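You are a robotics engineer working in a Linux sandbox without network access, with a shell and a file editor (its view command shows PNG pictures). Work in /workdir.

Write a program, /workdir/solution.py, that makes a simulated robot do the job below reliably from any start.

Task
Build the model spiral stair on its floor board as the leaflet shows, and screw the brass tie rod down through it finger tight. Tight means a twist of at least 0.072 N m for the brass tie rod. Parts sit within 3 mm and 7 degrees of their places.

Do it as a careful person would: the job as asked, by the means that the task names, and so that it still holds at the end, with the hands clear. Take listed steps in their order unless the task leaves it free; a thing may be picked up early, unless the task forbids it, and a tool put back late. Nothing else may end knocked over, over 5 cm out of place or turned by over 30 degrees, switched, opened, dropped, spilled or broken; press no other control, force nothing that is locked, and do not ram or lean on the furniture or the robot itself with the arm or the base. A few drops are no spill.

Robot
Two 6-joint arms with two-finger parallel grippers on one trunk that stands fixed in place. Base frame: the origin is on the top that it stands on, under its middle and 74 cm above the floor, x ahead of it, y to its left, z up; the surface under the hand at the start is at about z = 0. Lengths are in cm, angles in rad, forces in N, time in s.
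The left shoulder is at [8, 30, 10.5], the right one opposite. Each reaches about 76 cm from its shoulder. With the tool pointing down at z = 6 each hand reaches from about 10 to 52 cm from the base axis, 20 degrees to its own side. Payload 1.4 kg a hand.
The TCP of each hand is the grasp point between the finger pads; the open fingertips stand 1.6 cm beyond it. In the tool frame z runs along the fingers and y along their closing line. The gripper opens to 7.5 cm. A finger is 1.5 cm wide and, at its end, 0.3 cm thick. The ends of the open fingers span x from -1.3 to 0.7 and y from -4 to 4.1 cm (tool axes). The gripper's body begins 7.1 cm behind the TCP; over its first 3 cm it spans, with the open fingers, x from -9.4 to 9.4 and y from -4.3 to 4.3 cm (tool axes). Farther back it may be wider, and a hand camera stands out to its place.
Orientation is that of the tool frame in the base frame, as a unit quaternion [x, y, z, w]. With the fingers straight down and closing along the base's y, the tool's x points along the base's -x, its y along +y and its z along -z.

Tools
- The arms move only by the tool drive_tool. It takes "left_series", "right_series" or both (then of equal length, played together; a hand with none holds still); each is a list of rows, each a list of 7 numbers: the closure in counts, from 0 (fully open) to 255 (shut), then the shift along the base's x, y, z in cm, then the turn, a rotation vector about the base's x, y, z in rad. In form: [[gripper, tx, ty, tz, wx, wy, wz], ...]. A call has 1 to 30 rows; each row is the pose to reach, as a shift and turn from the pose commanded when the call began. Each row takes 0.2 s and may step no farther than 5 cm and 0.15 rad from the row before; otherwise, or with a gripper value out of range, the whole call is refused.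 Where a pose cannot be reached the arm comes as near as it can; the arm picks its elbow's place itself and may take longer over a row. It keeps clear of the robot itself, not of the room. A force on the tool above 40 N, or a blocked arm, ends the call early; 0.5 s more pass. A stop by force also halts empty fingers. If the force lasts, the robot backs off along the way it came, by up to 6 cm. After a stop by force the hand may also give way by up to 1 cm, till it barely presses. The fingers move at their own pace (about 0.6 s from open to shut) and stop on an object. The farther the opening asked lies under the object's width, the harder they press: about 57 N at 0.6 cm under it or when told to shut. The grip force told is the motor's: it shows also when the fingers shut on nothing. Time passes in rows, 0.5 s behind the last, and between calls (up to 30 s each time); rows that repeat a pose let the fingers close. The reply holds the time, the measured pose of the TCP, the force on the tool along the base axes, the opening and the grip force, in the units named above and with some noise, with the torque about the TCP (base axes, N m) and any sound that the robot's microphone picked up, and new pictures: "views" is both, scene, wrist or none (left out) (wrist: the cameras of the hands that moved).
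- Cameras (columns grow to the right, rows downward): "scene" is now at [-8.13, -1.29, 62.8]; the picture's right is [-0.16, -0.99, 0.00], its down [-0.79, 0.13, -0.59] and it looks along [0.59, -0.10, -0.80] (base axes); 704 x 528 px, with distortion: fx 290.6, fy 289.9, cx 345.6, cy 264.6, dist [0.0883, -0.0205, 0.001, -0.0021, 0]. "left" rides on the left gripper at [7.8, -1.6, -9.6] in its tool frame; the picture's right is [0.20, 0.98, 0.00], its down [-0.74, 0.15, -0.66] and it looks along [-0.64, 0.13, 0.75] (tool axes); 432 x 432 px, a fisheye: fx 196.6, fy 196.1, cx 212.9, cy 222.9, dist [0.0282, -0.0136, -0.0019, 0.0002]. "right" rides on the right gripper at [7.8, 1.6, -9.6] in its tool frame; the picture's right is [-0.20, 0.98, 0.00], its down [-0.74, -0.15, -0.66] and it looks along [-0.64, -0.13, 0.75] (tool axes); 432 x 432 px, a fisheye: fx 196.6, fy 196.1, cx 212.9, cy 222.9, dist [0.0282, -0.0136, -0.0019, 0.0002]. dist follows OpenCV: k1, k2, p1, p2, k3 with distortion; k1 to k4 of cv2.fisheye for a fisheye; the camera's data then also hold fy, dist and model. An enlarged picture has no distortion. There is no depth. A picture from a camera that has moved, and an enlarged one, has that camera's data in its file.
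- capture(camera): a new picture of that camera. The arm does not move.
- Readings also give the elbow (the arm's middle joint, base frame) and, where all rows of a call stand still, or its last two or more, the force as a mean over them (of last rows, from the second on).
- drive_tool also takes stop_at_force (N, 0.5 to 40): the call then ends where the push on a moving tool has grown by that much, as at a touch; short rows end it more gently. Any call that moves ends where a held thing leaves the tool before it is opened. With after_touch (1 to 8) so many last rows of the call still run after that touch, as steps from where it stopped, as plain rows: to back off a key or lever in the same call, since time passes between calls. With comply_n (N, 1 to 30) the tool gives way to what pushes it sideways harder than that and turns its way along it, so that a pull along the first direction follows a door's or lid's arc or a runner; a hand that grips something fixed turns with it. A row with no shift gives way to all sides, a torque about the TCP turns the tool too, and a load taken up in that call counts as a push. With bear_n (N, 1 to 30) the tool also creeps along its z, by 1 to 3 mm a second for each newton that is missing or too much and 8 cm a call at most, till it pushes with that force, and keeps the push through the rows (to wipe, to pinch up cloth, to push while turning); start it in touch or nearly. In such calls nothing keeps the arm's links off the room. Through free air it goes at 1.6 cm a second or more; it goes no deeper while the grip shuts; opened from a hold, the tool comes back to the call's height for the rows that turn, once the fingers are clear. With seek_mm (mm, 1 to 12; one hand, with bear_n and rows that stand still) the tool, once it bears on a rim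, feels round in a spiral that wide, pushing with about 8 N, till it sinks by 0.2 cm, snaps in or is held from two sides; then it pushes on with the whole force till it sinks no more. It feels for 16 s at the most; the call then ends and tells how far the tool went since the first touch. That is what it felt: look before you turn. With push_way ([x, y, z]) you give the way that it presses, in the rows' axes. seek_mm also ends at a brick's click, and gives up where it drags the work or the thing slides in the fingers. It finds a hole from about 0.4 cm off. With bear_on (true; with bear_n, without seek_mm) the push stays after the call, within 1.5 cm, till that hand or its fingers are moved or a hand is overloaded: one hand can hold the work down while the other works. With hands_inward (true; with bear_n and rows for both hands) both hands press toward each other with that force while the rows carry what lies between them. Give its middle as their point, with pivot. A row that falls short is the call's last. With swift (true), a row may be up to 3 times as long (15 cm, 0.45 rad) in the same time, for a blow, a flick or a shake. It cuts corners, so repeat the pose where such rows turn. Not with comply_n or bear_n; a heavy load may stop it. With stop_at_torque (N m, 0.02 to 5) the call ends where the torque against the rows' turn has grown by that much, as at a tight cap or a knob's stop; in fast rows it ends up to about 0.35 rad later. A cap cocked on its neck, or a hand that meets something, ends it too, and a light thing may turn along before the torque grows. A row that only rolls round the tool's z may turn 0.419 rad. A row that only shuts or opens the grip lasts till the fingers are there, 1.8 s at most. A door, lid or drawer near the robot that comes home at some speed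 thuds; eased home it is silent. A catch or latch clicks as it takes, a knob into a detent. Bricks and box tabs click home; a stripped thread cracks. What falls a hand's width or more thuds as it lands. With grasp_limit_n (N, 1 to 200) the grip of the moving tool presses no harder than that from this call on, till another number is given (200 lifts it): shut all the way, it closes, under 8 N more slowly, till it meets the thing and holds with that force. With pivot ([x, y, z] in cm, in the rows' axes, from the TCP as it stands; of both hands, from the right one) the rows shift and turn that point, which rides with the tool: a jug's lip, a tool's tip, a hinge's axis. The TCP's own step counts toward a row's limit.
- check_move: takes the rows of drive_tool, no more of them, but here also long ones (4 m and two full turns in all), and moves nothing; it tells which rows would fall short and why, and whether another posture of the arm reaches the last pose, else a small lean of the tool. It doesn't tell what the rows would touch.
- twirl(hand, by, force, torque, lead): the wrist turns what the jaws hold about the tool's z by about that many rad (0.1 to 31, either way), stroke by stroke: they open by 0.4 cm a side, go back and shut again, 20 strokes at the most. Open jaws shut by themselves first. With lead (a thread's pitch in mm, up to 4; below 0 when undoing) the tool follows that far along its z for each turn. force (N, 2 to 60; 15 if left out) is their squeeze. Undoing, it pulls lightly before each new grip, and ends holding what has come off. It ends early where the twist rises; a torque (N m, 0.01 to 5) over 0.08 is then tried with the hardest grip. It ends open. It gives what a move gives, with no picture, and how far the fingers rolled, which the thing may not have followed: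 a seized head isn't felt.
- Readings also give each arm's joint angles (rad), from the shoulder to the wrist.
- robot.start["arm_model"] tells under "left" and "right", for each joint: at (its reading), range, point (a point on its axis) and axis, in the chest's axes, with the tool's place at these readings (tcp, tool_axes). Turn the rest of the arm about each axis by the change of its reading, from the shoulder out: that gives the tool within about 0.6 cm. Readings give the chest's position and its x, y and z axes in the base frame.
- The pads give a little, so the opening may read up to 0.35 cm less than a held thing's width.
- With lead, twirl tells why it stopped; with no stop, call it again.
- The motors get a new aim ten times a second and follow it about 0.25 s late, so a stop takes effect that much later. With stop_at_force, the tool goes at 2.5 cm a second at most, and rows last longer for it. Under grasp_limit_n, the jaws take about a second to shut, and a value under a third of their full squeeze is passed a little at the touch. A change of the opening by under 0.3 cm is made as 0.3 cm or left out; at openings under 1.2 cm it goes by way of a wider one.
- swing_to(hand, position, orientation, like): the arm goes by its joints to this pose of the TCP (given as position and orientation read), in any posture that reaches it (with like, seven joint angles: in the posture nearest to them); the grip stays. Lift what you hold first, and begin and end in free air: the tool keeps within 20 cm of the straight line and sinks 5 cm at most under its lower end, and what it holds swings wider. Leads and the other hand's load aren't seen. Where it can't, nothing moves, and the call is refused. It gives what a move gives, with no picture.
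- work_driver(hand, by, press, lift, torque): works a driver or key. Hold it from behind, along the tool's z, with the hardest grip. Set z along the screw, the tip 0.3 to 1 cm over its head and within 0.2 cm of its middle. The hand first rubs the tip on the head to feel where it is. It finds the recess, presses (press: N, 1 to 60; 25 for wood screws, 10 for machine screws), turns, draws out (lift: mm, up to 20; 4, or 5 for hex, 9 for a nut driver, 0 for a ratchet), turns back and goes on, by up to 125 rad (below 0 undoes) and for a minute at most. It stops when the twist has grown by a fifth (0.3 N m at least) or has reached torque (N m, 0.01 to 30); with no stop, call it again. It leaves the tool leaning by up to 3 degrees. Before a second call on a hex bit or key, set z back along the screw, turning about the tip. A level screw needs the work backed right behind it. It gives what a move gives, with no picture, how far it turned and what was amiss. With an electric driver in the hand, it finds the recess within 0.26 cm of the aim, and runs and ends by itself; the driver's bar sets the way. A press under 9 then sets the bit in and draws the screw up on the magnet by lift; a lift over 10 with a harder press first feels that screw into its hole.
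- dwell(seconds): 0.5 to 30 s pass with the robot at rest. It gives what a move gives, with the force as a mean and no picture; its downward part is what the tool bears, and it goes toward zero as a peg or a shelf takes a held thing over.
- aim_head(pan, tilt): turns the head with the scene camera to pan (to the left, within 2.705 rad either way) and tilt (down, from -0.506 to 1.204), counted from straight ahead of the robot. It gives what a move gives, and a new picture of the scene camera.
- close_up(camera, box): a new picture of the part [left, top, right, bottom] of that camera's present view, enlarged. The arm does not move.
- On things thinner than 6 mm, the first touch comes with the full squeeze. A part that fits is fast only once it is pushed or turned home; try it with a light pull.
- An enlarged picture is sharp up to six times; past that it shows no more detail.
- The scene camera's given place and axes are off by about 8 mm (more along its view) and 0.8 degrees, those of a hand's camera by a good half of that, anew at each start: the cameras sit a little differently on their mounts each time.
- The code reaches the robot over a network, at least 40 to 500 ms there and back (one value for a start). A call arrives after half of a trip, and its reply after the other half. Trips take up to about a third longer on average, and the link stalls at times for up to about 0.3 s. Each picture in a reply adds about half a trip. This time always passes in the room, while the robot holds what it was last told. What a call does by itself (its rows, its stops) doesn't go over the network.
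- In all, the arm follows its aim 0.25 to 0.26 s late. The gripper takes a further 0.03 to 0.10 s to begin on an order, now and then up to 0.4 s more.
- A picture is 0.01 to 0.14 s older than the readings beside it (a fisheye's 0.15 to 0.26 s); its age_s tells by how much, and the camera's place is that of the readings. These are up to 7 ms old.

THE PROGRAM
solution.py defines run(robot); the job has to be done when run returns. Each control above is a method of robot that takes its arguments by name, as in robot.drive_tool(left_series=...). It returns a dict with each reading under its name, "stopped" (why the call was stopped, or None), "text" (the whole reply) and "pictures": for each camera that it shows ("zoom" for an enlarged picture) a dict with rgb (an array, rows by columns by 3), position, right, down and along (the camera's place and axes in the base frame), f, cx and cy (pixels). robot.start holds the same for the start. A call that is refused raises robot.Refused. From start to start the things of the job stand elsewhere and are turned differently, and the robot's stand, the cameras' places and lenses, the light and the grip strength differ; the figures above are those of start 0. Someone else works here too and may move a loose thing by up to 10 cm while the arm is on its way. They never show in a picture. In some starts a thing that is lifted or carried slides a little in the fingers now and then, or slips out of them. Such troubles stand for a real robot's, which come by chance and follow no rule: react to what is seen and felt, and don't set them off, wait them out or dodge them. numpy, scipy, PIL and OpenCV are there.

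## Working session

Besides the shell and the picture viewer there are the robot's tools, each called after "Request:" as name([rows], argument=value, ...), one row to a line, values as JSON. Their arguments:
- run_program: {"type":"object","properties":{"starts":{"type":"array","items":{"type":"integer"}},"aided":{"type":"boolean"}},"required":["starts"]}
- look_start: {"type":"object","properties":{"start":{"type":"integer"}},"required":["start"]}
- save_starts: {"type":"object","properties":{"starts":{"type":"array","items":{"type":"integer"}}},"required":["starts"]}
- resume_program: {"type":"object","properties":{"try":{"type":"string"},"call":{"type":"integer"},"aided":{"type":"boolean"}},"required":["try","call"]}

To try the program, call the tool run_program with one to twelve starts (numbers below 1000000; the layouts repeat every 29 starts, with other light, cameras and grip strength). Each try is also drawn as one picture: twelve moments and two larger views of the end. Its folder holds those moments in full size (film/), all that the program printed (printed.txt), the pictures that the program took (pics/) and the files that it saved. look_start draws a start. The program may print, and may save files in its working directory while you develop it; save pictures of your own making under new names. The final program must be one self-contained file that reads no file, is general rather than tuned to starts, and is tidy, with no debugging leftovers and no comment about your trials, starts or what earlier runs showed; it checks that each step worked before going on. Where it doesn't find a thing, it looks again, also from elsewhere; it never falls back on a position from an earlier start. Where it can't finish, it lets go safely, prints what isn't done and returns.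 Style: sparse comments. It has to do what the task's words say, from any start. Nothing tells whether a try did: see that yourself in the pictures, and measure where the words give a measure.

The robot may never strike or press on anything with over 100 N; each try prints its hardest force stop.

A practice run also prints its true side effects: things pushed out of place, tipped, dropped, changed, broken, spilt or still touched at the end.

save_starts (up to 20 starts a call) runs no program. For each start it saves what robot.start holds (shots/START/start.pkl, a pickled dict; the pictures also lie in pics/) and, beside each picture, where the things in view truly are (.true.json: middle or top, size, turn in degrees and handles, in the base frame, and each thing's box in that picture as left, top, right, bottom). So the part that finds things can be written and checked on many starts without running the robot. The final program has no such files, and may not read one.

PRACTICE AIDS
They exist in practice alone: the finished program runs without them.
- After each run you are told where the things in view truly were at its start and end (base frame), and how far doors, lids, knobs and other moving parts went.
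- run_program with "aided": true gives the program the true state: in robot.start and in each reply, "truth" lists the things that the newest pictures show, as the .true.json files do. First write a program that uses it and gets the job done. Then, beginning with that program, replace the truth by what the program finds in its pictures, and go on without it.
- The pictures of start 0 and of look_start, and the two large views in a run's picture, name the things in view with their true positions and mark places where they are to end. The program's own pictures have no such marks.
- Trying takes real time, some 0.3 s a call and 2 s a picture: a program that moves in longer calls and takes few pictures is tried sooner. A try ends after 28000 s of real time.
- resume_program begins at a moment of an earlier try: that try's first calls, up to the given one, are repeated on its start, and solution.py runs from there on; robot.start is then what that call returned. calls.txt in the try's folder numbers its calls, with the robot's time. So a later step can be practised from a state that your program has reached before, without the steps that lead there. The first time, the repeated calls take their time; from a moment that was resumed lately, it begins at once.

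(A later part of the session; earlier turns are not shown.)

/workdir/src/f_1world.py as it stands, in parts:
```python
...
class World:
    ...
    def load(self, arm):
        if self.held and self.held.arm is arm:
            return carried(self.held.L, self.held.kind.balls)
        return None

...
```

```bash
cd /workdir; cat src/f_4rod.py src/f_5screw.py src/z_dbg.py src/x_full.py src/x_exp13.py
```

```text
# ---------------------------------------------------------------- the tie rod

YAWS = np.radians(np.arange(-180, 180, 10))
KNOB_BOX = block([-1.2, 1.2], [-1.2, 1.2], [ROD_SHAFT - 1.2, ROD_SHAFT + 2.4])
MOUTH_BOX = block([-1, 1], [-1, 1], [TOP, TOP + 1.5])
OVER = TOP + 1.6


def knob_grasp(yaw, tilt):
    """The tool's pose in the rod's frame with the knob between the finger pads."""
    R = tool_axes(yaw, tilt)
    return pose(R, (ROD_SHAFT + 0.8) * UP - R @ [-0.25, 0, 0.8])


class Threader(Stacker):
    def round_column(self, arm):
        """The room, but for the rod and the column that it goes into."""
        world = self.world
        room = world.room(arm, world.things(world.rod), alone=True)
        room.balls = room.balls[np.linalg.norm(room.balls[:, :2] - world.board.T[:2, 3], axis=1) > 1.5]
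        return room

    def threading(self, arm, grasps):
        """The effort of lowering the rod through the column with the best of these grasps, and its first and last yaw."""
        world, room = self.world, self.round_column(arm)
        axis = world.board.T[:3, 3]
        cost = np.array([effort(arm, room, [pose(None, axis + h * UP)], grasps) for h in np.linspace(OVER, ROD_REST, 9)])
        sightline = axis - world.whole.eye
        in_the_way = np.clip(0.9 - np.abs(wrap(YAWS - math.atan2(sightline[1], sightline[0]))), 0, 1)
        plans = []
        for i, j in itertools.product(np.flatnonzero(np.isfinite(cost[0])), np.flatnonzero(np.isfinite(cost[-1]))):
            way = cost[np.arange(9), np.round(np.interp(np.arange(9), [1, 6], [i, j])).astype(int)]
            plans.append((way.max() + way.mean() + 15 * in_the_way[i] + 0.1 * abs(i - j), tuple(YAWS[[i, j]])))
        return min(plans, default=(np.inf, None))

    def plan_rod(self):
        """The arm and the grasp with which to take the rod."""
        world, plans = self.world, []
        foot = pose(None, world.rod.T[:3, 3])
        for arm, tilt in itertools.product(self.arms, (0.9, 1.0, 1.1, 1.2)):
            grasps = np.array([knob_grasp(yaw, tilt) for yaw in YAWS])
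            room = world.room(arm, world.things(world.rod), alone=True)
            take = np.maximum(effort(arm, room, [raised(foot, h) for h in (0, 3, 7)], grasps),
                              effort(arm, room, [foot], grasps @ pose(None, -5 * UP)))
            plans.append((take.min() + self.threading(arm, grasps)[0] + 10 * tilt, arm, grasps[take.argmin()]))
        cost, arm, grasp = min(plans, key=lambda p: p[0])
        DBG.say('rod plan', cost, arm.side, 'tilt', math.acos(-grasp[2, 2]), 'yaw', np.degrees(math.atan2(grasp[1, 2], grasp[0, 2])))  #D
        if np.isinf(cost):
            raise Halted('the tie rod is out of reach')
        return arm, grasp

    def rod_views(self, arm, L):
        return [arm.look(), arm.look(apply(L, KNOB_BOX))]

    def take_rod(self):
        """Draws the rod out of its stand, unless that has been moved."""
        world = self.world
        if world.rod is None:
            raise Halted('the tie rod is not to be seen')
        arm, grasp = self.plan_rod()
        self.acquaint(arm)
        self.move(arm, pose(None, world.rod.T[:3, 3]) @ grasp @ pose(None, -5 * UP))
        view, tool, centre = arm.look(), arm.tool, world.stand.T[:2, 3]
        found = detect([RACK], view.moved(tool), [(arm.body()[0], tool)], centre - 12, centre + 12, 3)
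        if not found:
            raise Halted('the tie rod is gone')
        rack = inv(tool) @ found[0].T
        rack = fit(RACK.solids, rack, [view], [arm.body()], 0.5)[0]
        moved = found[0].distance(world.stand) > 2.5
        world.stand.T = upright(tool @ rack) if moved else pose(rz(heading(tool @ rack)), world.stand.T[:3, 3])
        world.rod.T = pose(None, world.stand.T[:3, 3] + ROD_FOOT * UP)
        DBG.say('rack', between(tool @ rack, world.stand.T) * U, found[0].quality)  #D
        DBG.draw('rack', [view], [(RACK.solids, rack)], [arm.body()])  #D
        arm.anchor(rack, world.stand.T)
        if moved:
            return
        L = inv(arm.tool) @ world.rod.T
        others = [arm.body(), (STAND.solids, rack)]
        views = self.rod_views(arm, L)
        L, share, _ = fit_rod(L, views, others, 0.6)
        DBG.say('rod', between(arm.tool @ L, world.rod.T) * U, share)  #D
        DBG.draw('rod', views, [(ROD.solids, L)], others)  #D
        rod = arm.tool @ L
        rod[:3, :3] = onto(UP, rod[:3, 2])
        arm.line(rod @ grasp, 1.2)
        arm.settle(rod @ grasp, near=(0.07, 0.07, 0.08), angle=0.02)
        L = inv(arm.tool) @ rod
        arm.grip(0, 20)
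        DBG.say('gripped rod', arm.gap, arm.read('gripper_force'))  #D
        if not 1.1 < arm.gap < 1.9:
            raise Halted('the grasp missed the knob')
        world.held, world.rod = Hold(arm, world.rod, L), None
        arm.line(raised(arm.tool, 7), 0.8)

    def rod_in_hand(self):
        """The held rod's pose in the tool's frame, with its heading that of the hand."""
        hold = self.world.held
        arm = hold.arm
        views = self.rod_views(arm, hold.L) + [arm.look(apply(hold.L, block([-1, 1], [-1, 1], [-1, 1.5])))]
        L, share, _ = fit_rod(hold.L, views, [arm.body()], 0.6)
        DBG.say('rod held', between(hold.L, L) * U, share, arm.gap)  #D
        DBG.draw('rodheld', views, [(ROD.solids, L)], [arm.body()])  #D
        DBG.keep('rodheld', views, L=L, gap=arm.gap)  #D
        if share < 0.55 or arm.gap < 1.1:
            raise Halted('the tie rod is not in the fingers as it should be')
        hold.L = L @ pose(rz(math.atan2(L[2, 1], L[2, 0])))
        return hold.L

    def mouth(self, B, views, others):
        """The top of the loose column, with the board's axes, near the board's pose B."""
        stair, n = self.world.stair_model(), len(LANDING.solids)
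        rest = stair[:-n] + stair[2 - n:], B
        top = fit(LANDING.solids[:2], B @ self.world.stack[-1], views, others + [rest], 0.15, sigma=[0.05] * 3 + [1e-4] * 3)[0]
        return pose(B[:3, :3], apply(top, RISE * UP))

    def sight_rod(self, arm, L, reach=0.5, correct=True):
        """The held rod and the column's mouth, both in the tool's frame."""
        world = self.world
        stair, B = world.stair_model(), inv(arm.tool) @ world.board.T
        views = self.rod_views(arm, L)
        B = fit(stair, B, views[:1], [arm.body(), (ROD.solids, L)], reach)[0]
        views.append(arm.look(apply(B, MOUTH_BOX), 1.0))
        L, held, _ = fit_rod(L, views, [arm.body(), (stair, B)], 0.3)
        others = [arm.body(), (ROD.solids, L)]
        B, share, _ = fit(stair, B, views, others, 0.25)
        M = self.mouth(B, views, others)
        DBG.say('sight rod', show(inv(M) @ L), 'mouth', (inv(B) @ M)[:3, 3], 'knob', apply(L, [0, 0, ROD_SHAFT + 0.55]), held, share, 'innov', between(arm.tool @ M, raised(world.board.T, TOP)) * U, 'F', arm.read('contact_force'))  #D
        DBG.draw('sightrod', views, [(ROD.solids, L), (stair, B)], [arm.body()])  #D
        DBG.keep('sightrod', views, L=L, B=B, M=M, gap=arm.gap)  #D
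        if min(held, share) < 0.5 or arm.gap < 1.1:
            raise Halted('the tie rod or the column is not to be seen')
        if correct:
            arm.anchor(B, world.board.T)
        return L, M

    def second_sight(self, arm, L, M, top):
        """The held rod, turned about its knob to where both cameras agree that the tip is; None if they don't."""
        rod, seen = inv(M) @ L, self.world.watch(top)
        if seen is None:
            return None
        view, top = seen
        B, hiding = top @ inv(self.world.stack[-1]), self.world.arm_bodies()[:-1]
        N = self.mouth(B, [view], hiding + [(ROD.solids, raised(B, TOP) @ rod)])
        tip, eye = rod[:3, 3], apply(inv(N), view.eye)
        others, fits = hiding + [(self.world.stair_model(), B)], []
        for aside in np.outer([0, -0.3, 0.3, -0.6, 0.6], unit(np.cross(UP, eye))):
            fits.append(fit_rod(N @ pose(None, aside) @ rod, [view], others, 0.5, sigma=(1, 1, 1, 0.02, 0.02, 0.02)))
            if fits[-1][1] > 0.85:
                break
        far, share, _ = max(fits, key=lambda f: f[2])
        other = (inv(N) @ far)[:3, 3]
        ray, across = unit(other - eye), unit(np.cross(UP, apply(inv(M), arm.camera.eye)))
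        hidden = np.isfinite(cast(hiding, view.eye, unit(N[:3, 3] - view.eye)[None])[0][0])
        DBG.say('   second sight', other, share, hidden, len(fits))  #D
        DBG.draw('far', [view], [(ROD.solids, far)], hiding)  #D
        DBG.keep('far', [view], T=far, N=N, guess=N @ rod)  #D
        if share < 0.6 or hidden or np.linalg.norm(np.cross(ray, other - tip)) > 1.0:
            return None
        hand = np.outer(across, across) / 0.05 ** 2 + np.diag(1 / np.square([0.5, 0.5, 0.12]))
        scene = (np.eye(3) - np.outer(ray, ray)) / 0.04 ** 2
        tip = np.linalg.solve(hand + scene, hand @ tip + scene @ other)
        return M @ pose(onto(rod[:3, 2], apply(rod, ROD_SHAFT * UP) - tip) @ rod[:3, :3], tip)

    def enter(self, yaw, top):
        """Pecks at the column's mouth till the tip is in it."""
        hold = self.world.held
        arm = hold.arm
        for attempt in range(8):
            aside = self.rng.normal(size=3) * [1, 1, 0] * 0.04 * max(attempt - 1, 0)
            for _ in range(7):
                near, M = self.sight_rod(arm, hold.L)
                both = self.second_sight(arm, near, M, top)
                hold.L = L = near if both is None else both
                mouth, drift = (arm.tool @ M)[:3, 3] + aside, arm.dip(L)[1][:3]
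                tip = (arm.tool @ L)[:3, 3] - mouth
                miss = np.linalg.norm(tip + tip[2] * drift)
                DBG.say('   tip', tip, 'miss', miss)  #D
                if miss < 0.1 and tip[2] < 0.7:
                    break
                if tip[2] < 0.15:
                    arm.lower(L, tip[2] - 0.5)
                goal = pose(rz(yaw), mouth - (0.4 if miss < 0.4 else 0.9) * drift)
                arm.settle(goal, L, (0.05, 0.05, 0.13), (0.03, 0.03, 0.2), 4)
            else:
                continue
            for _ in range(3):
                left = (arm.tool @ L)[2, 3] - mouth[2] + 0.6
                if left > 0.15:
                    arm.lower(L, min(left, 0.5))
            now, M = self.sight_rod(arm, L, correct=False)
            depth = -(inv(M) @ now)[2, 3]
            if depth > 0.3:
                return
            arm.lower(L, -0.5 - max(depth, 0))
        raise Halted('the tie rod will not go into the column')

    def thread(self, yaws, rest):
        """Lowers the rod through the loose column, steering so that its top stays where it stood."""
        world, top, steer, stalls = self.world, rest, np.zeros(6), 0
        hold, arm = world.held, world.held.arm
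        mouth, to_mouth = raised(pose(None, world.board.T[:3, 3]), TOP), pose(None, RISE * UP)
        aim = (arm.tool @ hold.L)[2, 3]
        for _ in range(25):
            L, along = hold.L, pose(None, (TOP - aim) * UP)
            goal = nudge(mouth, steer) @ pose(rz(np.interp(aim, [ROD_REST + 4.2, TOP - 0.6], yaws[::-1])))
            arm.line(goal @ inv(L @ along), 0.6)
            arm.settle(goal, L @ along, (0.13, 0.13, 0.5), (0.02, 0.02, 0.2), 3)
            views = self.rod_views(arm, L)
            now, share, _ = fit_rod(L, views, [arm.body(), (world.stair_model(), inv(arm.tool) @ world.board.T)], 0.3)
            slip = apply(inv(L) @ now, ROD_SHAFT * UP) - ROD_SHAFT * UP
            if share > 0.5 and abs(slip[2]) > 0.15:
                hold.L = L @ pose(None, slip[2] * UP)
            height = (arm.tool @ hold.L)[2, 3]
            seen, lean = world.watch(top, 0.8), np.zeros(6)
            if seen:
                top = seen[1]
                lean = between(rest @ to_mouth, top @ to_mouth) * [1, 1, 0, 1, 1, 0]
            DBG.say('thread', aim, height, 'lean', lean * U, 'steer', steer * U, 'slip', slip, share, 'F', arm.read('contact_force'))  #D
            steer -= lean * ([0.7] * 3 + [0.5 * (height < TOP - 3)] * 3)
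            stalls += height > aim + 0.8
            if stalls > 3 or arm.gap < 1.1:
                break
            if np.linalg.norm(lean[:2]) < 0.35:
                if height < ROD_REST + 0.6:
                    arm.lower(hold.L, max(height - ROD_REST, 0.05))
                    return
                aim = max(ROD_REST + 0.2, min(aim, height) - (1.5 if height > TOP - 2 else 2.5))
        raise Halted('the tie rod sticks in the column')

    def insert_rod(self):
        world = self.world
        arm, L = world.held.arm, self.rod_in_hand()
        cost, yaws = self.threading(arm, np.array([pose(rz(yaw)) @ inv(L) for yaw in YAWS]))
        DBG.say('threading', cost, yaws and np.degrees(yaws))  #D
        if np.isinf(cost):
            raise Halted('the column is out of reach')
        top = world.board.T @ world.stack[-1]
        self.move(arm, pose(rz(yaws[0]), world.board.T[:3, 3] + (OVER + 0.5) * UP) @ inv(L))
        world.held.L = self.sight_rod(arm, self.rod_in_hand(), 1.5)[0]
        seen = world.watch(top, 0.8)
        if seen is None:
            raise Halted('the column is not where it was')
        save_state(self, 'over')  #D
        self.enter(yaws[0], seen[1])
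        try:
            self.thread(yaws, seen[1])
        finally:
            arm.grip(OPEN)
            world.held, world.rod = None, Thing(ROD, pose(None, world.board.T[:3, 3] + ROD_REST * UP))
            self.link.call('dwell', seconds=1.5)
        arm.line(arm.tool @ pose(None, -4 * UP), 0.8)
# ---------------------------------------------------------------- screwing the rod down

PITCH, TIGHT = 0.07, 0.13


def turning_grasp(yaw, tilt):
    """As knob_grasp, but with the fingertips above the knob's underside, clear of the column."""
    R = tool_axes(yaw, tilt)
    return pose(R, polar(-0.2, yaw, ROD_SHAFT + 0.37) - R @ [0.4, 0, 1.6])


class Crank:
    """One hand's way round the knob."""

    def __init__(self, arm, world, tilt):
        self.arm, self.world, self.tilt = arm, world, tilt

    @property
    def yaw(self):
        return heading(self.arm.tool @ inv(turning_grasp(0, self.tilt)))

    def grasp(self, yaw):
        return self.world.rod.T @ turning_grasp(yaw, self.tilt)

    def swing(self, goal, press=0.0, stride=0.12, **options):
        yaws = np.linspace(self.yaw, goal, 2 + int(abs(goal - self.yaw) / stride))[1:]
        qs = self.arm.solve(np.array([raised(self.grasp(yaw), -press) for yaw in yaws]))
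        if not self.arm.chain.spare(qs).min() > -0.02:
            raise Halted('the knob is out of reach')
        self.arm.follow(qs, **options)

    def stroke(self, goal, press):
        """Turns the gripped knob; tells whether the twist ended that."""
        try:
            self.swing(goal, press, 0.09, stop_at_torque=TIGHT)
        except Halted as stop:
            if 'torque' in str(stop):
                return True
            if 'left the tool' not in str(stop):
                raise
        return False


class Screwer(Threader):
    def plan_turn(self):
        """Arm, tilt and the widest run of yaws, clockwise, through which the hand can turn the knob."""
        plans = []
        stages = [pose(None, self.world.board.T[:3, 3] + (TOP - ROD_SHAFT + h) * UP) for h in (0, 1.0)]
        for arm, tilt in itertools.product(self.arms, (0.3, 0.4, 0.45, 0.5, 0.6, 0.7)):
            cost = effort(arm, self.round_column(arm), stages, np.array([turning_grasp(yaw, tilt) for yaw in YAWS]))
            for i, j in itertools.combinations(range(len(YAWS)), 2):
                if j - i > 2:
                    plans.append((cost[i:j + 1].max() + 6 * tilt - min(j - i, 10), arm, tilt, YAWS[[j, i]]))
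        cost, *plan = min(plans, key=lambda p: p[0])
        DBG.say('turn plan', cost, plan[0].side, plan[1], np.degrees(plan[2]))  #D
        if np.isinf(cost):
            raise Halted('the knob is out of reach')
        return plan

    def sight_knob(self, arm, reach=0.5):
        """Corrects the arm by the knob; gives the gap between the knob and the column."""
        world, planned = self.world, self.world.board.T
        stair, rod = world.stair_model(), inv(world.board.T) @ world.rod.T
        views = [arm.look()]
        B = self.fit_stair(arm, views, [arm.body(), (ROD.solids, inv(arm.tool) @ world.rod.T)], reach)[0]
        if world.board.T is not planned:
            raise Halted('the board has been moved')
        views.append(arm.look(apply(B @ rod, KNOB_BOX), 1.3))
        B, share, _ = fit(stair, B, views, [arm.body(), (ROD.solids, B @ rod)], 0.25)
        B = self.mouth(B, views, [arm.body(), (ROD.solids, B @ rod)]) @ pose(None, -TOP * UP)
        local, others = [v.moved(inv(B)) for v in views], [(arm.body()[0], inv(B)), (stair, np.eye(4))]
        rod, own, _ = fit_rod(rod, local, others, reach * 0.6, sigma=(0.02, 0.02, 1, 1e-4, 1e-4, 1e-4))
        knob = apply(rod, ROD_SHAFT * UP)
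        DBG.say('sight knob', knob - TOP * UP, 'in hand', apply(B @ rod, [0, 0, ROD_SHAFT + 0.55]), share, own, 'innov', between(arm.tool @ raised(B, 0) @ pose(None, TOP * UP), raised(world.board.T, TOP)) * U)  #D
        DBG.draw('knob', views, [(ROD.solids, B @ rod), (stair, B)], [arm.body()])  #D
        DBG.keep('knob', views, L=B @ rod, B=B, gap=arm.gap)  #D
        if share < 0.45 or own < 0.4:
            raise Halted('the knob is not to be seen')
        arm.anchor(B @ pose(None, knob * [1, 1, 0]), world.board.T)
        return knob[2] - TOP

    def screw(self):
        """Turns the knob in strokes till it lies on the column and twice running stops the hand by its twist."""
        world = self.world
        arm, tilt, (first, last) = self.plan_turn()
        crank, middle = Crank(arm, world, tilt), (first + last) / 2

        def believe(gap):
            world.rod.T = pose(None, world.board.T[:3, 3] + (TOP - ROD_SHAFT + max(gap, 0)) * UP)
            return gap

        self.acquaint(arm)
        self.move(arm, crank.grasp(middle) @ pose(None, -4 * UP))
        believe(self.sight_knob(arm, 1.5))
        arm.line(crank.grasp(middle), 1.2)
        self.sight_knob(arm)
        for yaw in np.linspace(last, first, 4):
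            crank.swing(yaw)
            start = gap = self.sight_knob(arm)
        believe(gap)
        save_state(self, 'crank')  #D
        stops, turned, look = 0, 0.0, False
        while turned < 16 * 2 * np.pi:
            if turned:
                crank.swing(first)
            if look or gap < 0.2 or self.rng.random() < 0.3:
                gap = believe(0.5 * gap + 0.5 * self.sight_knob(arm))
            arm.settle(crank.grasp(first), near=(0.15, 0.15, 0.11), angle=0.035, rounds=3)
            arm.grip(0, 20 if gap > 0.2 else 40)
            press = min(0.1 + 0.01 * turned, 0.3) if gap > start - 0.12 and gap > 0.3 else 0
            stopped = 1.25 < arm.gap < 1.65 and crank.stroke(last, press)
            angle = first - crank.yaw
            DBG.say('STROKE', round(np.degrees(angle)), 'gap', gap, 'grip', arm.gap, arm.read('gripper_force'), 'stopped', stopped, 'M', arm.read('wrist_torque'), DBG.true('brass tie rod'), DBG.true('stair landing')[-1:], DBG.true('stair floor board'))  #D
            arm.grip(2.5, 20)
            stops = stops + 1 if stopped and (angle < 0.7 or not stops) else 0
            if stops >= 2 and gap < 0.17:
                arm.line(arm.tool @ pose(None, -4 * UP), 1.2)
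                return
            if stops > 4:
                raise Halted('the tie rod binds before it is down')
            gap = believe(gap - PITCH * angle / (2 * np.pi))
            turned, look = turned + max(angle, 1.0), angle < first - last - 0.2
        raise Halted('the tie rod does not come tight')
import pickle, time, os
np.set_printoptions(precision=2, suppress=True, linewidth=220)
class Dbg:
    def __init__(self):
        self.log = []; self.n = 0; self.k = 0; self.t = 0; self.level = 2; self.data = []; self.truth = None; self.quiet = False; self.out = None; self.setbacks = []; self.patience = 99
    def call(self, name, args, reply):
        self.n += 1; self.t = reply.get('t', self.t)
        if reply.get('truth'): self.truth = reply['truth']
        self.log.append((name, args, {k: v for k, v in reply.items() if k not in ('pictures', 'truth')}))
        if reply.get('stopped'): self.say('STOPPED', reply['stopped'])
        txt = reply.get('text', '')
        for line in txt.split('\n'):
            if any(w in line.lower() for w in ('sound', 'heard', 'thud', 'click', 'crack', 'short', 'slip', 'slid')) and name != 'check_move': self.say('TEXT', line[:200])
    def say(self, *a, level=1):
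        if level <= self.level:
            if self.out is None: self.out = open('log.txt', 'w', buffering=1)
            print(f'[{self.n} {self.t:.0f}s]', *[round(float(x), 3) if isinstance(x, (float, np.floating)) else x for x in a], file=self.out)
    def draw(self, tag, views, bodies, hidden=()):
        if self.quiet: return
        ims = []
        for view in views:
            k = 1.5 if view.w < 500 else 1
            im = cv2.resize(np.clip(np.ascontiguousarray(view.rgb[:, :, ::-1]) * 1.15, 0, 255).astype(np.uint8), None, fx=k, fy=k, interpolation=cv2.INTER_CUBIC)
            for i, (S, T) in enumerate(bodies):
                c = contour(S, T, view, [b for j, b in enumerate(bodies) if j != i] + list(hidden), 5.0)
                if not c: continue
                uv = view.project(apply(T, c['local']))
                off, st = find_edges(view, uv, c['normal'], c['step'], 3)
                for u, o, s in zip(uv, off, st):
                    cv2.circle(im, tuple(np.round(((u + 0.5) * k - 0.5) * 16).astype(int)), 16, (0, 255, 0) if abs(o) < 1.3 and s > 7 else (255, 0, 255), -1, cv2.LINE_AA, 4)
            ims.append(im)
        H = max(i.shape[0] for i in ims)
        cv2.imwrite(f'd{self.n:04d}_{tag}.jpg', np.hstack([np.pad(i, ((0, H - i.shape[0]), (0, 0), (0, 0))) for i in ims]), [cv2.IMWRITE_JPEG_QUALITY, 88])
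    def keep(self, tag, views, **info):
        vs = []
        for v in views:
            v = copy.copy(v); v.rgb = cv2.imencode('.png', np.clip(v.rgb, 0, 255).round().astype(np.uint8))[1]; vs.append(v.__dict__)
        self.data.append((tag, self.n, vs, info))
    def anchor(self, arm, q, true):
        import sys
        self.data.append(('anchor', self.n, [], dict(side=arm.side, q=q, true=true, by=sys._getframe(2).f_code.co_name, miss=between(arm.links(q)[0], true))))
    def true(self, name):
        return [v for t in self.truth or [] if t['name'] == name for v in (*np.round(t.get('centre'), 2).tolist(), t.get('yaw'))]
    def where(self):
        import traceback, sys
        return ' < '.join(f'{f.name}:{f.lineno}' for f in traceback.extract_tb(sys.exc_info()[2])[::-1])
    def check(self, b):
        if not b.world.held: save_state(b, f'{self.n:04d}')
    def setback(self, b, trouble):
        self.setbacks.append(trouble[:50]); save_state(b, f'{self.n:04d}')
        if len(self.setbacks) >= self.patience: raise KeyboardInterrupt
    def save(self):
        pickle.dump((self.log, self.data), open('data.pkl', 'wb'))
DBG = Dbg()
def show(T): return np.r_[T[:3, 3], np.degrees([heading(T), math.atan2(T[0, 2], T[2, 2]), math.atan2(T[1, 2], T[2, 2])])]
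U = np.array([10, 10, 10, 57.3, 57.3, 57.3])
class Resumed:
    def __init__(self, robot, start):
        self.r = robot
        first = pickle.load(open(f'/workdir/shots/{start}/start.pkl', 'rb'))
        self.start = {**first, **robot.start, 'pictures': first['pictures']}
    def __getattr__(self, name): return getattr(self.r, name)
def save_state(b, tag):
    w = b.world
    th = lambda t: t and (t.kind.name, t.T)
    arms = [{k: ({**v.__dict__, 'rgb': None} if k == 'camera' and v else v) for k, v in a.__dict__.items() if k not in ('link', 'chain')} for a in b.arms]
    pickle.dump(dict(arms=arms, things={k: th(getattr(w, k)) for k in ('board', 'rod', 'stand', 'leaflet')}, parts=[th(p) for p in w.parts], held=w.held and (w.held.arm.side, th(w.held.thing), w.held.L), whole=w.whole and {**w.whole.__dict__, 'rgb': None}, rest={k: getattr(w, k) for k in ('stack', 'back', 'unseen', 'scene_fix')}), open(f'state_{tag}.pkl', 'wb'))
    DBG.say('STATE', tag, level=2)
def load_state(b, path):
    d = pickle.load(open(path, 'rb')); w = b.world
    kinds = {k.name: k for k in (TREAD, LANDING, BOARD, ROD, STAND, LEAFLET)}
    for a, s in zip(b.arms, d['arms']):
        a.__dict__.update(s); v = View.__new__(View); v.__dict__.update(s['camera']); a.camera = v
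    for k, t in d['things'].items(): setattr(w, k, t and Thing(kinds[t[0]], t[1]))
    w.parts = [Thing(kinds[t[0]], t[1]) for t in d['parts']]
    w.__dict__.update(d['rest'])
    if d.get('held'):
        side, t, L = d['held']; w.held = Hold(b.arms[side == 'right'], Thing(kinds[t[0]], t[1]), L)
    if d.get('whole'):
        w.whole = View.__new__(View); w.whole.__dict__.update(d['whole'])
def guarded(robot, action, b=None):
    t0 = time.time()
    b = b or Builder(robot)
    try:
        action(b)
    except BaseException as e:
        import traceback
        DBG.say(traceback.format_exc()); print('ERR', repr(e))
    finally:
        DBG.save()
        print('real', round(time.time() - t0), 'cpu', round(time.process_time()), 'stack', len(b.world.stack), 'tight', b.tight, DBG.setbacks)
def run(robot):
    DBG.patience = 6
    def action(b):
        print(b.work()); b.withdraw()
    guarded(robot, action)
def run(robot):
    def action(b):
        b.wake(); rng=np.random.default_rng(0); out=[]
        for arm in b.arms[::-1]:
            other=b.arms[arm.side=='left']
            sg=np.sign(arm.chain.base[1])
            for zone,base,count in (('own',arm.chain.base,420),('other',other.chain.base,160),('mast',np.zeros(3),80)):
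                if zone=='own': home=pose(tool_axes(-sg*0.5,0.3),arm.chain.base+polar(24,-sg*0.5,20))
                else: home=pose(tool_axes(-sg*1.2,0.4),[22,-sg*8,20])
                arm.travel([arm.solve(home)])
                n=0
                while n<(count if arm.side=='right' else count//2):
                    a=rng.uniform(-np.pi,np.pi); r=rng.uniform(7,19)
                    p=base+polar(r,a,1.2)
                    if p[0]<1: continue
                    T=pose(tool_axes(rng.uniform(-np.pi,np.pi),rng.uniform(-0.3,0.7)),p)
                    Ts=np.array([raised(T,h) for h in (16,8,0)])
                    qs=arm.chain.ik(Ts)
                    if arm.chain.spare(qs).min()<0.03: continue
                    way=np.vstack([np.linspace(arm.aim,qs[0],5)[1:],qs[2]])
                    try: t=b.link.call('check_move',**arm.rows(way))['text']
                    except robot.Refused as e: t='refused '+str(e)
                    out.append((arm.side,zone,T,other.joints,t)); n+=1
            arm.travel([b.parked(arm)])
        pickle.dump(out,open('self.pkl','wb'))
    guarded(robot, action)
```

```bash
cd /workdir; cat src/b_vis.py src/c_search.py; cat dev/lib.py dev/ed.py
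```

```text
# ---------------------------------------------------------------- solids

TABLE, BLACK, WOOD, EDGE, STEEL, SHINY, FLOOR, PLINTH, WALL, RED, BRASS, HAND, BLOCK, BORE, SLATE = range(15)
COLOURS = np.array([[170, 170, 170], [38, 36, 36], [160, 105, 45], [130, 78, 28], [135, 135, 138], [0, 0, 0],
                    [170, 105, 42], [70, 38, 15], [110, 105, 105], [135, 45, 50], [135, 100, 25], [42, 42, 42],
                    [165, 135, 85], [15, 15, 15], [60, 60, 64]], float)


class Solid:
    """A convex solid; paint gives a face's material from its normal."""

    def __init__(self, points, paint, outline=True):
        self.points = np.array(points, float)
        self.outline = outline
        hull = ConvexHull(self.points)
        planes, face = [], []
        for e in hull.equations:
            same = [i for i, p in enumerate(planes) if np.abs(p - e).max() < 1e-6]
            if not same:
                planes.append(e)
            face.append(same[0] if same else len(planes) - 1)
        planes = np.array(planes)
        self.normals, self.offsets = planes[:, :3], -planes[:, 3]
        self.material = np.array([paint(n) if callable(paint) else paint for n in self.normals])
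        edges = []
        for s, (tri, near) in enumerate(zip(hull.simplices, hull.neighbors)):
            for k in range(3):
                if face[s] < face[near[k]]:
                    edges.append([tri[k - 1], tri[k - 2], face[s], face[near[k]]])
        self.edges = np.array(edges)
        self.sharp = (self.normals[self.edges[:, 2]] * self.normals[self.edges[:, 3]]).sum(1) < 0.82
        self.centre = (self.points.min(0) + self.points.max(0)) / 2
        self.radius = np.linalg.norm(self.points - self.centre, axis=1).max()


def ring(r, z, n=40, turn=0.0):
    a = turn + np.arange(n) * 2 * np.pi / n
    r = r / math.sqrt(math.cos(np.pi / n)) if n > 4 else r * math.sqrt(2)
    return np.c_[r * np.cos(a), r * np.sin(a), np.full(n, z)]


def turned(profile, n=40, turn=0.0):
    return np.vstack([ring(r, z, n, turn) for r, z in profile])


def block(x, y, z):
    return np.array([[a, b, c] for a in x for b in y for c in z], float)


def tube(a, b, r, n=12):
    d = np.array(b, float) - a
    w = d / np.linalg.norm(d)
    u = np.cross(w, [0.31, 0.95, 0.02] if abs(w[2]) > 0.8 else [0, 0, 1.0])
    u /= np.linalg.norm(u)
    return turned([(r, 0), (r, np.linalg.norm(d))], n) @ np.array([u, np.cross(w, u), w]) + a


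def polar(r, angle, z):
    return np.array([r * math.cos(angle), r * math.sin(angle), z])


def cast(bodies, eye, rays):
    """First hit of unit rays: distance, material, and an id of the face."""
    n = len(rays)
    depth, material, ident = np.full(n, np.inf), np.zeros(n, int), np.full(n, -1)
    for b, (solids, T) in enumerate(bodies):
        o, v = T[:3, :3].T @ (eye - T[:3, 3]), rays @ T[:3, :3]
        c = np.array([s.centre for s in solids]) - o
        near = (c * c).sum(1) - (v @ c.T) ** 2 < np.array([s.radius for s in solids]) ** 2
        for k in np.flatnonzero(near.any(0)):
            s, i = solids[k], np.flatnonzero(near[:, k])
            slope = v[i] @ s.normals.T
            slope[np.abs(slope) < 1e-12] = 1e-12
            t = (s.offsets - s.normals @ o) / slope
            enter = np.where(slope < 0, t, -np.inf)
            face, first = enter.argmax(1), enter.max(1)
            hit = (first < np.where(slope > 0, t, np.inf).min(1)) & (first > 0) & (first < depth[i])
            i, face = i[hit], face[hit]
            depth[i], material[i], ident[i] = first[hit], s.material[face], (b * 1000 + k) * 1000 + face
    return depth, material, ident


# ---------------------------------------------------------------- pictures

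def table_colour(rgb):
    """The commonest bright and greyish colour of a picture."""
    c = np.asarray(rgb, float)[::3, ::3, :3].reshape(-1, 3)
    c = c[(np.ptp(c, axis=1) < 0.25 * c.max(1)) & (c.max(1) > 70)]
    return np.median(c[c.sum(1) >= np.percentile(c.sum(1), 40)], axis=0)


class View:
    """A picture, balanced to the table's colour, with its camera."""

    def __init__(self, picture, white):
        p = picture
        self.rgb = (np.asarray(p['rgb'])[:, :, :3] * (COLOURS[TABLE] / white)).astype(np.float32)
        self.h, self.w = self.rgb.shape[:2]
        self.T = pose(ortho(np.array([p['right'], p['down'], p['along']], float).T), p['position'])
        self.f, self.c = np.array([p['f'], p.get('fy') or p['f']]), np.array([p['cx'], p['cy']])
        self.fisheye = p.get('model') == 'fisheye'
        self.k = np.array(p['dist'], float) if p.get('dist') is not None else np.zeros(5)

    @property
    def eye(self):
        return self.T[:3, 3]

    def moved(self, T):
        view = copy.copy(self)
        view.T = T @ self.T
        return view

    def project(self, X):
        c = (np.asarray(X, float) - self.eye) @ self.T[:3, :3]
        k = self.k
        if self.fisheye:
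            r = np.hypot(c[..., 0], c[..., 1]) + 1e-9
            a = np.arctan2(r, c[..., 2])
            s = np.minimum(a * a, 2.5)
            m = c[..., :2] * (a * (1 + s * (k[0] + s * (k[1] + s * (k[2] + s * k[3])))) / r)[..., None]
        else:
            m = c[..., :2] / np.maximum(c[..., 2:], 1e-3)
            x, y = m[..., 0], m[..., 1]
            s = np.minimum(x * x + y * y, 3.0)
            m = m * (1 + s * (k[0] + s * (k[1] + s * k[4])))[..., None] + np.stack(
                [2 * k[2] * x * y + k[3] * (s + 2 * x * x), k[2] * (s + 2 * y * y) + 2 * k[3] * x * y], -1)
        return m * self.f + self.c

    def rays(self, uv):
        m = ((np.asarray(uv, float) - self.c) / self.f).reshape(-1, 1, 2)
        if self.fisheye:
            m = cv2.fisheye.undistortPoints(m, np.eye(3), self.k)
        elif self.k.any():
            m = cv2.undistortPoints(m, np.eye(3), self.k)
        return unit(np.c_[m.reshape(-1, 2), np.ones(len(m))]) @ self.T[:3, :3].T

    def inside(self, uv, margin=2.0):
        ok = (uv >= margin).all(-1) & (uv[..., 0] < self.w - 1 - margin) & (uv[..., 1] < self.h - 1 - margin)
        if self.fisheye:
            ok &= np.linalg.norm(uv - self.c, axis=-1) < 0.505 * self.w - margin
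        return ok

    def sample(self, uv, image=None):
        uv = np.asarray(uv, np.float32)
        flat = uv.reshape(-1, 2)
        pad = np.zeros((-len(flat) % 512, 2), np.float32)
        image = self.rgb if image is None else image
        out = cv2.remap(image, np.vstack([flat, pad]).reshape(-1, 512, 2), None, cv2.INTER_LINEAR,
                        borderMode=cv2.BORDER_REPLICATE)
        return out.reshape(-1, *image.shape[2:])[:len(flat)].reshape(*uv.shape[:-1], *image.shape[2:])


# ---------------------------------------------------------------- fitting a model's edges to pictures

def contour(solids, T, view, others, spacing):
    """Points on the model's edges that should show, with the colour step expected across each."""
    eye = T[:3, :3].T @ (view.eye - T[:3, 3])
    ends, info = [], []
    for k, s in enumerate(solids):
        if s.outline:
            front = s.normals @ eye > s.offsets
            a, b = front[s.edges[:, 2]], front[s.edges[:, 3]]
            e = np.flatnonzero((a != b) | (a & b & s.sharp))
            ends.append(s.points[s.edges[e, :2]])
            info.append(np.c_[np.full(len(e), k), s.edges[e], (a & b)[e]])
    ends, info = np.vstack(ends), np.vstack(info)
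    world = ends @ T[:3, :3].T + T[:3, 3]
    span = np.linalg.norm(unit(world[:, 0] - view.eye) - unit(world[:, 1] - view.eye), axis=1) * view.f[0]
    count = np.diff(np.floor(np.r_[0, np.cumsum(span)] / spacing)).astype(int)
    e = np.repeat(np.arange(len(ends)), count)
    share = ((np.arange(len(e)) - np.repeat(np.cumsum(count) - count, count) + 0.5) / count[e])[:, None]
    X = world[e, 0] * (1 - share) + world[e, 1] * share
    keep = view.inside(view.project(X))
    e, share, X = e[keep], share[keep], X[keep]
    if len(e) == 0:
        return None
    along = unit(world[e, 1] - world[e, 0])
    ray, far = unit(X - view.eye), np.linalg.norm(X - view.eye, axis=1)
    side = unit(np.cross(along, ray) + 1e-12)
    uv = view.project(X)
    tangent = unit(view.project(X + 0.01 * along) - uv + 1e-12)
    normal = np.c_[-tangent[:, 1], tangent[:, 0]]
    gain = ((view.project(X + 0.01 * side) - uv) * normal).sum(1) * 100
    normal *= np.where(gain < 0, -1, 1)[:, None]
    crease = info[e, 5] == 1
    off = side * np.where(crease, 2.5 / (np.abs(gain) + 1e-6), np.minimum(1.5 / (np.abs(gain) + 1e-6), 0.12))[:, None]
    depth, material, ident = (a.reshape(3, -1) for a in cast(
        [(solids, T)] + list(others), view.eye, np.vstack([ray, unit(X - off - view.eye), unit(X + off - view.eye)])))
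    faces = np.sort(info[e, :1] * 1000 + info[e, 3:5], axis=1)
    step = COLOURS[material[2]] - COLOURS[material[1]]
    step[(material[1:] == SHINY).any(0)] = np.nan
    own = (ident[1:] >= 0) & (ident[1:] < 1000000)
    keep = (depth[0] > far - 0.04) & ~(np.linalg.norm(step, axis=1) < 48) & own.any(0)
    keep &= (own | (depth[1:] > far - 0.15)).all(0)
    keep &= ~crease | (np.sort(ident[1:].T, axis=1) == faces).all(1)
    if not keep.any():
        return None
    return dict(local=((X - T[:3, 3]) @ T[:3, :3])[keep], normal=normal[keep], step=step[keep],
                solid=info[e, 0][keep], ends=info[e, 1:3][keep], share=share[keep], material=material[1:, keep].T)


def find_edges(view, uv, normal, step, reach):
    """Offsets along the normals to the best matching colour steps, and their strengths."""
    stride = max(1.0, reach / 14)
    n = int(np.ceil(reach / stride)) + 2
    s = np.arange(-n, n + 1) * stride
    tangent = np.c_[normal[:, 1], -normal[:, 0]]
    line = uv[:, None] + s[:, None] * normal[:, None]
    image = view.rgb if stride < 1.5 else cv2.GaussianBlur(view.rgb, (0, 0), 0.45 * stride)
    profile = sum(view.sample(line + t * stride * tangent[:, None], image) for t in (-1.2, 0, 1.2)) / 3
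    grad = profile[:, 2:] - profile[:, :-2]
    size = np.linalg.norm(grad, axis=2) + 1e-6
    score = np.where(np.isnan(step[:, :1]), 0.6 * size, (grad * unit(step)[:, None]).sum(2))
    score = np.where(view.inside(line[:, 1:-1], 1), np.maximum(score, 0) ** 2 / size, 0)
    mid = score[:, 1:-1]
    peak = (mid >= score[:, :-2]) & (mid > score[:, 2:])
    i = (np.minimum(mid, 60) ** 0.7 * mid ** 0.3 * peak * np.exp(-0.7 * (s[2:-2] / reach) ** 2)).argmax(1) + 1
    rows = np.arange(len(uv))
    a, b, c = score[rows, i - 1], score[rows, i], score[rows, i + 1]
    offset = s[i + 1] + stride * np.clip(0.5 * (a - c) / np.minimum(a - 2 * b + c, -1e-6), -0.5, 0.5)
    return offset, np.where(peak[rows, i - 1], b, 0)


def fit(solids, T, views, others=(), reach=0.4, prior=None, sigma=(1, 1, 1, 0.15, 0.15, 0.15)):
    """Pose of a model in the views, searched from reach cm down; also the share and number of agreeing edge points."""
    prior = T if prior is None else prior
    stiff = np.diag(1 / np.square(sigma))
    middle = apply(T, np.mean([s.centre for s in solids], axis=0))
    density = [view.f[0] / max(np.linalg.norm(middle - view.eye), 8.0) for view in views]
    finest = 2.2 / max(density)
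    for span in np.geomspace(max(reach, finest), finest, 2 + max(0, int(math.log(reach / finest) / 0.6))):
        found = []
        for view, per_cm in zip(views, density):
            c = contour(solids, T, view, others, np.clip(per_cm / 10, 2, 5))
            if c:
                pixels = np.clip(span * per_cm, 2.2, 36)
                uv = view.project(apply(T, c['local']))
                offset, strength = find_edges(view, uv, c['normal'], c['step'], pixels)
                sure = ~np.isnan(c['step'][:, 0])
                weight = np.clip((strength - 5) / 20, 0, 1) * np.where(sure, 1, 0.5 * (span < 0.1))
                lit = view.sample(uv + np.array([-3, 3])[:, None, None] * c['normal']).sum(2).max(0) > 200
                found.append((view, c['local'], c['normal'], uv + offset[:, None] * c['normal'], weight, sure, lit,
                              np.geomspace(pixels * 0.7, max(0.6, pixels * 0.15), 5), max(1.2, 0.025 * per_cm)))
        if sum(f[5].sum() for f in found) < 8:
            return T, 0.0, 0
        for k in range(5):
            H, g = stiff.copy(), stiff @ between(T, prior)
            agree = against = 0
            for view, local, normal, target, weight, sure, lit, scales, close in found:
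                lever = local @ T[:3, :3].T
                uv = view.project(lever + T[:3, 3] + np.vstack([np.zeros(3), np.eye(3) * 1e-3])[:, None])
                G = ((uv[1:] - uv[0]) * normal).sum(2).T * 1e3
                J = np.c_[G, np.cross(lever, G)]
                r = ((target - uv[0]) * normal).sum(1)
                w = weight / (1 + (r / scales[k]) ** 2) ** 2 / (4 * scales[k] ** 2)
                H += (J.T * w) @ J
                g += J.T @ (w * r)
                met = (np.abs(r) < close) & (weight > 0.1)
                agree += int((sure & met).sum())
                against += (sure & ~met) @ np.where(lit, 1, 0.3)
            T = nudge(T, np.linalg.solve(H, g))
    return T, agree / (agree + against), agree
# ---------------------------------------------------------------- finding things on the table

def evidence(view, hiding=()):
    """Maps from -1 to 1 of what each pixel looks like; 0 where something known is in the way."""
    r, g, b = np.moveaxis(cv2.GaussianBlur(view.rgb, (0, 0), 0.6), 2, 0)
    total = r + g + b
    orange = 2 * np.minimum(1.3 * (r - g), g - b) / (total + 40)
    wood = np.clip((orange - 0.13) / 0.08, -1, 1)
    dark = np.minimum(np.clip((250 - total) / 70, -1, 1), -wood)
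    red = np.clip(((r - g - 2 * np.abs(g - b)) / (total + 40) - 0.08) / 0.06, -1, 1)
    yellow = np.minimum(np.clip(((g - b - 1.25 * (r - g)) / (total + 40) - 0.005) / 0.02, -1, 1),
                        np.clip(((r - b) / (total + 40) - 0.09) / 0.04, -1, 1))
    uv = np.stack(np.meshgrid(np.arange(view.w), np.arange(view.h)), -1)
    shown = view.inside(uv, 1).astype(np.float32)
    if hiding:
        coarse = uv[1::3, 1::3]
        free = np.isinf(cast(hiding, view.eye, view.rays(coarse.reshape(-1, 2)))[0]).reshape(coarse.shape[:2])
        shown *= cv2.resize(free.astype(np.float32), (view.w, view.h)) > 0.9
    maps = {'wood': wood, 'dark': dark, 'red': red, 'yellow': yellow, 'rail': cv2.dilate(wood, np.ones((5, 5)))}
    return {name: values * shown for name, values in maps.items()}


def part_pattern(a0, a1, rail):
    """Groups of a part's points, each with its map and weight."""
    fan = np.linspace(a0 + 0.13, a1 - 0.13, 2 if a1 < 0.5 else 5)
    beside = [polar(r, a + side * 0.6 / r, 0.2) for r in (2.5, 3.7, 5) for a, side in ((a0, -1), (a1, 1))]
    return [('wood', 0.3, [polar(r, a, 0.3) for r in (2.6, 3.8, 5.0) for a in fan]),
            ('dark', 0.3, list(ring(0.7, 0.9, 6))),
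            ('wood', -0.2, beside + [polar(6.4, a, 0.2) for a in fan]),
            ('dark', -0.15, list(ring(1.9, 0.6, 8))),
            ('rail', 0.05, [polar(6, a, z) for a, z in rail])]


def board_pattern():
    across = np.linspace(-8, 8, 6)
    return [('wood', 0.3, [[x, y, FLOOR_Z] for x in (-8.2, -4, 4, 7) for y in (-7, -3.5, 0, 8.2)]),
            ('dark', 0.15, list(ring(0.6, 2.7, 6))),
            ('red', 0.15, [polar(r, math.radians(115), FLOOR_Z) for r in (4.2, 5.1, 6)]),
            ('wood', -0.2, [[-10.2, t, 0.5] for t in across] + [[t, 10.2, 0.5] for t in across]),
            ('wood', -0.2, [[8.5, t, 5] for t in across] + [[t, -8.5, 5] for t in np.linspace(-1, 7, 6)])]


def rack_pattern():
    return [('yellow', 0.2, list(ring(0.3, 16.3, 5))),
            ('rail', 0.15, [[0, 0, z] for z in np.arange(7, 15.5, 1.2)]),
            ('yellow', 0.3, list(ring(1.4, STAND_Z - 0.3, 4, np.pi / 4)) + list(ring(2.3, 0.5, 4, np.pi / 4))),
            ('yellow', -0.35, list(ring(1.7, 16.3, 8)) + list(ring(1.3, 12, 6)) + list(ring(4.2, 0, 8)))]


def on_leaflet(spots):
    return [[0.447 * up, left, 0.894 * up] for left, up in spots]


def leaflet_pattern():
    """The three strongly coloured drawings on the stair's leaflet, and the paper round them."""
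    return [('wood', 0.35, on_leaflet([(-14.3 + u, 4.6 + v) for u in (-2.6, 0, 2.6) for v in (-2.6, 2.6)])),
            ('wood', 0.2, on_leaflet([(16.3 + u, 20.7 + v) for u, v in ((-1.5, -0.5), (0, -0.7), (2, 0), (1, 2))])),
            ('wood', 0.1, on_leaflet([(-2.5, 2.3), (-0.5, 2.4), (-3.5, 3.5)])),
            ('wood', -0.35, on_leaflet([(-19, 4.6), (-9.6, 4.6), (-14.3, 0), (-14.3, 9.2), (16.3, 25.5), (16.3, 17.8),
                                        (20.7, 21), (3, 3), (-6.5, 3)]))]


class Kind:
    def __init__(self, name, solids, pattern, cell=0.9, fan=(0, 0)):
        self.name, self.solids, self.pattern, self.fan = name, solids, pattern, fan
        self.balls = dots(solids, cell)


TREAD = Kind('tread', tread_model(), part_pattern(-STEP_TURN / 2, STEP_TURN / 2, [(-0.15, 5.36), (0, 5.79), (0.15, 6.21)]),
             fan=(-STEP_TURN / 2, STEP_TURN / 2))
LANDING = Kind('landing', landing_model(), part_pattern(-STEP_TURN / 2, 2 * STEP_TURN, [(0, 5.79), (0.45, 6.55), (0.9, 6.55)]),
               fan=(-STEP_TURN / 2, 2 * STEP_TURN))
BOARD = Kind('floor board', board_model(), board_pattern(), 1.0)
ROD = Kind('tie rod', rod_model(), None)
STAND = Kind('rod stand', stand_model(), None)
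RACK = Kind('rod in its stand', STAND.solids + placed(ROD.solids, pose(None, ROD_FOOT * UP)), rack_pattern(), 1.6)
LEAFLET = Kind('leaflet', [Solid(np.add(block([0, 0.3], [-21, 21], [0])[:, None], on_leaflet([(0, 0), (0, 29.7)])).reshape(-1, 3), TABLE)],
               leaflet_pattern(), 2.0)


def search(pattern, view, maps, low, high, rest=np.eye(4), cell=0.3, turns=60, most=12):
    """Best poses, with their scores, of a thing that rests on the table between two corners."""
    groups = [(name, weight / len(points), apply(rest, points)) for name, weight, points in pattern]
    pad = int(max(np.linalg.norm(points[:, :2], axis=1).max() for _, _, points in groups) / cell) + 2
    nx, ny = (np.subtract(high, low) / cell).astype(int) + 1
    x, y = np.meshgrid(low[0] + np.arange(-pad, nx + pad) * cell, low[1] + np.arange(-pad, ny + pad) * cell, indexing='ij')
    layers = {}
    best, best_turn = np.full((nx, ny), -9, np.float32), np.zeros((nx, ny))
    for turn in np.arange(turns) * 2 * np.pi / turns:
        score = np.zeros((nx, ny), np.float32)
        for name, weight, points in groups:
            for i, j, k in np.round(points @ rz(turn).T / cell).astype(int):
                if (name, weight, k) not in layers:
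                    uv = view.project(np.stack([x, y, np.full(x.shape, k * cell)], -1))
                    layers[name, weight, k] = np.float32(weight) * view.sample(uv, maps[name])
                score += layers[name, weight, k][pad + i:pad + i + nx, pad + j:pad + j + ny]
        best_turn[score > best] = turn
        best = np.maximum(best, score)
    found = []
    for _ in range(most):
        i, j = np.unravel_index(best.argmax(), best.shape)
        top = np.where(np.hypot(x - x[pad + i, 0], y - y[0, pad + j])[pad:-pad, pad:-pad] < 2, best, -9)
        ii, jj = np.nonzero((top > best[i, j] - 0.02) & (np.abs(wrap(best_turn - best_turn[i, j])) < 0.3))
        turn = np.angle(np.exp(1j * best_turn[ii, jj]).sum())
        found.append((float(best[i, j]), pose(rz(turn), [low[0] + ii.mean() * cell, low[1] + jj.mean() * cell, 0]) @ rest))
        best[top > -9] = -9
    return found
import glob,os
for f in ['a_geom.py','b_vis.py','c_models.py','c_search.py','d_arm.py']+sorted(os.path.basename(x) for x in glob.glob('/workdir/src/[ef]_*.py'))+['z_dbg.py']: exec(compile(open('/workdir/src/'+f).read(),f,'exec'))
def unpack(d):
    v=View.__new__(View); v.__dict__.update(d); v.rgb=cv2.imdecode(d['rgb'],1).astype(np.float32); return v
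def load(run):
    log,data=pickle.load(open(glob.glob(f'/workdir/runs/{run}*/data.pkl')[0],'rb'))
    return log,[(t,n,[unpack(v) for v in vs],i) for t,n,vs,i in data]
def show(T): return np.r_[T[:3, 3], np.degrees([heading(T), math.atan2(T[0, 2], T[2, 2]), math.atan2(T[1, 2], T[2, 2])])]
U=np.array([10,10,10,57.3,57.3,57.3])
os.makedirs('/tmp/w',exist_ok=True); os.chdir('/tmp/w')
import json
from PIL import Image
def rawpic(path):
    p=json.load(open(path+'.json')); p=p.get('camera',p) if isinstance(p.get('camera'),dict) else p
    p['rgb']=np.array(Image.open(path+'.png').convert('RGB')); return p
def pic(run,name,cam='scene'):
    d=glob.glob(f'/workdir/runs/{run}')[0]+'/pics/'
    return View(rawpic(d+name),table_colour(rawpic(d+'000_'+cam)['rgb']))
def truth(s): return json.load(open(f'/workdir/shots/{s}/pics/000_scene.true.json'))['things']
import sys; DBG.out=sys.stdout
def sub(f, a, b):
    s=open('/workdir/src/'+f).read()
    assert s.count(a)==1, (f,a,s.count(a))
    open('/workdir/src/'+f,'w').write(s.replace(a,b))
def cut(f, a, b, new):
    s=open('/workdir/src/'+f).read()
    assert s.count(a)==1, (f,a,s.count(a))
    i=s.index(a); j=s.index(b,i) if b else len(s)
    open('/workdir/src/'+f,'w').write(s[:i]+new+s[j:])
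```

```bash
cd /workdir; python3 - <<'E'
import pickle, collections, re
d=pickle.load(open('runs/022_start11/self.pkl','rb'))
print(len(d))
c=collections.Counter()
for s,z,T,q,t in d:
    k=re.sub(r'-?\d+\.?\d*','#',t)[:260]
    c[k]+=1
for k,n in c.most_common(14): print(n,repr(k))
for s,z,T,q,t in d:
    if 'short' in t: print(t); break
E
```

```text
990
445 'every row is in reach'
239 "right hand would fall short: row # (row #: the arm would meet the robot's body; short by # cm and # rad; no clear posture reaches the last pose from here; it does with the tool turned by [#, #, #] rad about the base axes)"
118 "left hand would fall short: row # (row #: the arm would meet the robot's body; short by # cm and # rad; no clear posture reaches the last pose from here; it does with the tool turned by [#, #, #] rad about the base axes)"
100 "right hand would fall short: row # (row #: the arm would meet the robot's body; short by # cm and # rad; no clear posture reaches the last pose from here)"
51 "left hand would fall short: row # (row #: the arm would meet the robot's body; short by # cm and # rad; no clear posture reaches the last pose from here)"
16 'right hand would fall short: row #, # (row #: the arm would meet the other arm; short by # cm and # rad; no clear posture reaches the last pose from here)'
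5 "right hand would fall short: row #, # (row #: the arm would meet the robot's body; short by # cm and # rad; no clear posture reaches the last pose from here; it does with the tool turned by [#, #, #] rad about the base axes)"
4 "right hand would fall short: row # (row #: the arm would meet the robot's body; short by # cm and # rad; another posture of the arm reaches the last pose)"
4 'left hand would fall short: row #, # (row #: the arm would meet the other arm; short by # cm and # rad; no clear posture reaches the last pose from here)'
2 "right hand would fall short: row #, # (row #: the arm would meet the robot's body; short by # cm and # rad; another posture of the arm reaches the last pose)"
2 "right hand would fall short: row #, # (row #: the arm would meet the robot's body; short by # cm and # rad; no clear posture reaches the last pose from here)"
2 'left hand would fall short: row #, # (row #: joint # at its end (# is at the shoulder); short by # cm and # rad; another posture of the arm reaches the last pose)'
1 'left hand would fall short: row # (row #: joint # at its end (# is at the shoulder); short by # cm and # rad; another posture of the arm reaches the last pose)'
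1 "left hand would fall short: row #, # (row #: the arm would meet the robot's body; short by # cm and # rad; no clear posture reaches the last pose from here; it does with the tool turned by [#, #, #] rad about the base axes)"
right hand would fall short: row 5 (row 5: the arm would meet the robot's body; short by 2.5 cm and 0.0 rad; no clear posture reaches the last pose from here; it does with the tool turned by [-0.07, 0.244, 0.0] rad about the base axes)
```

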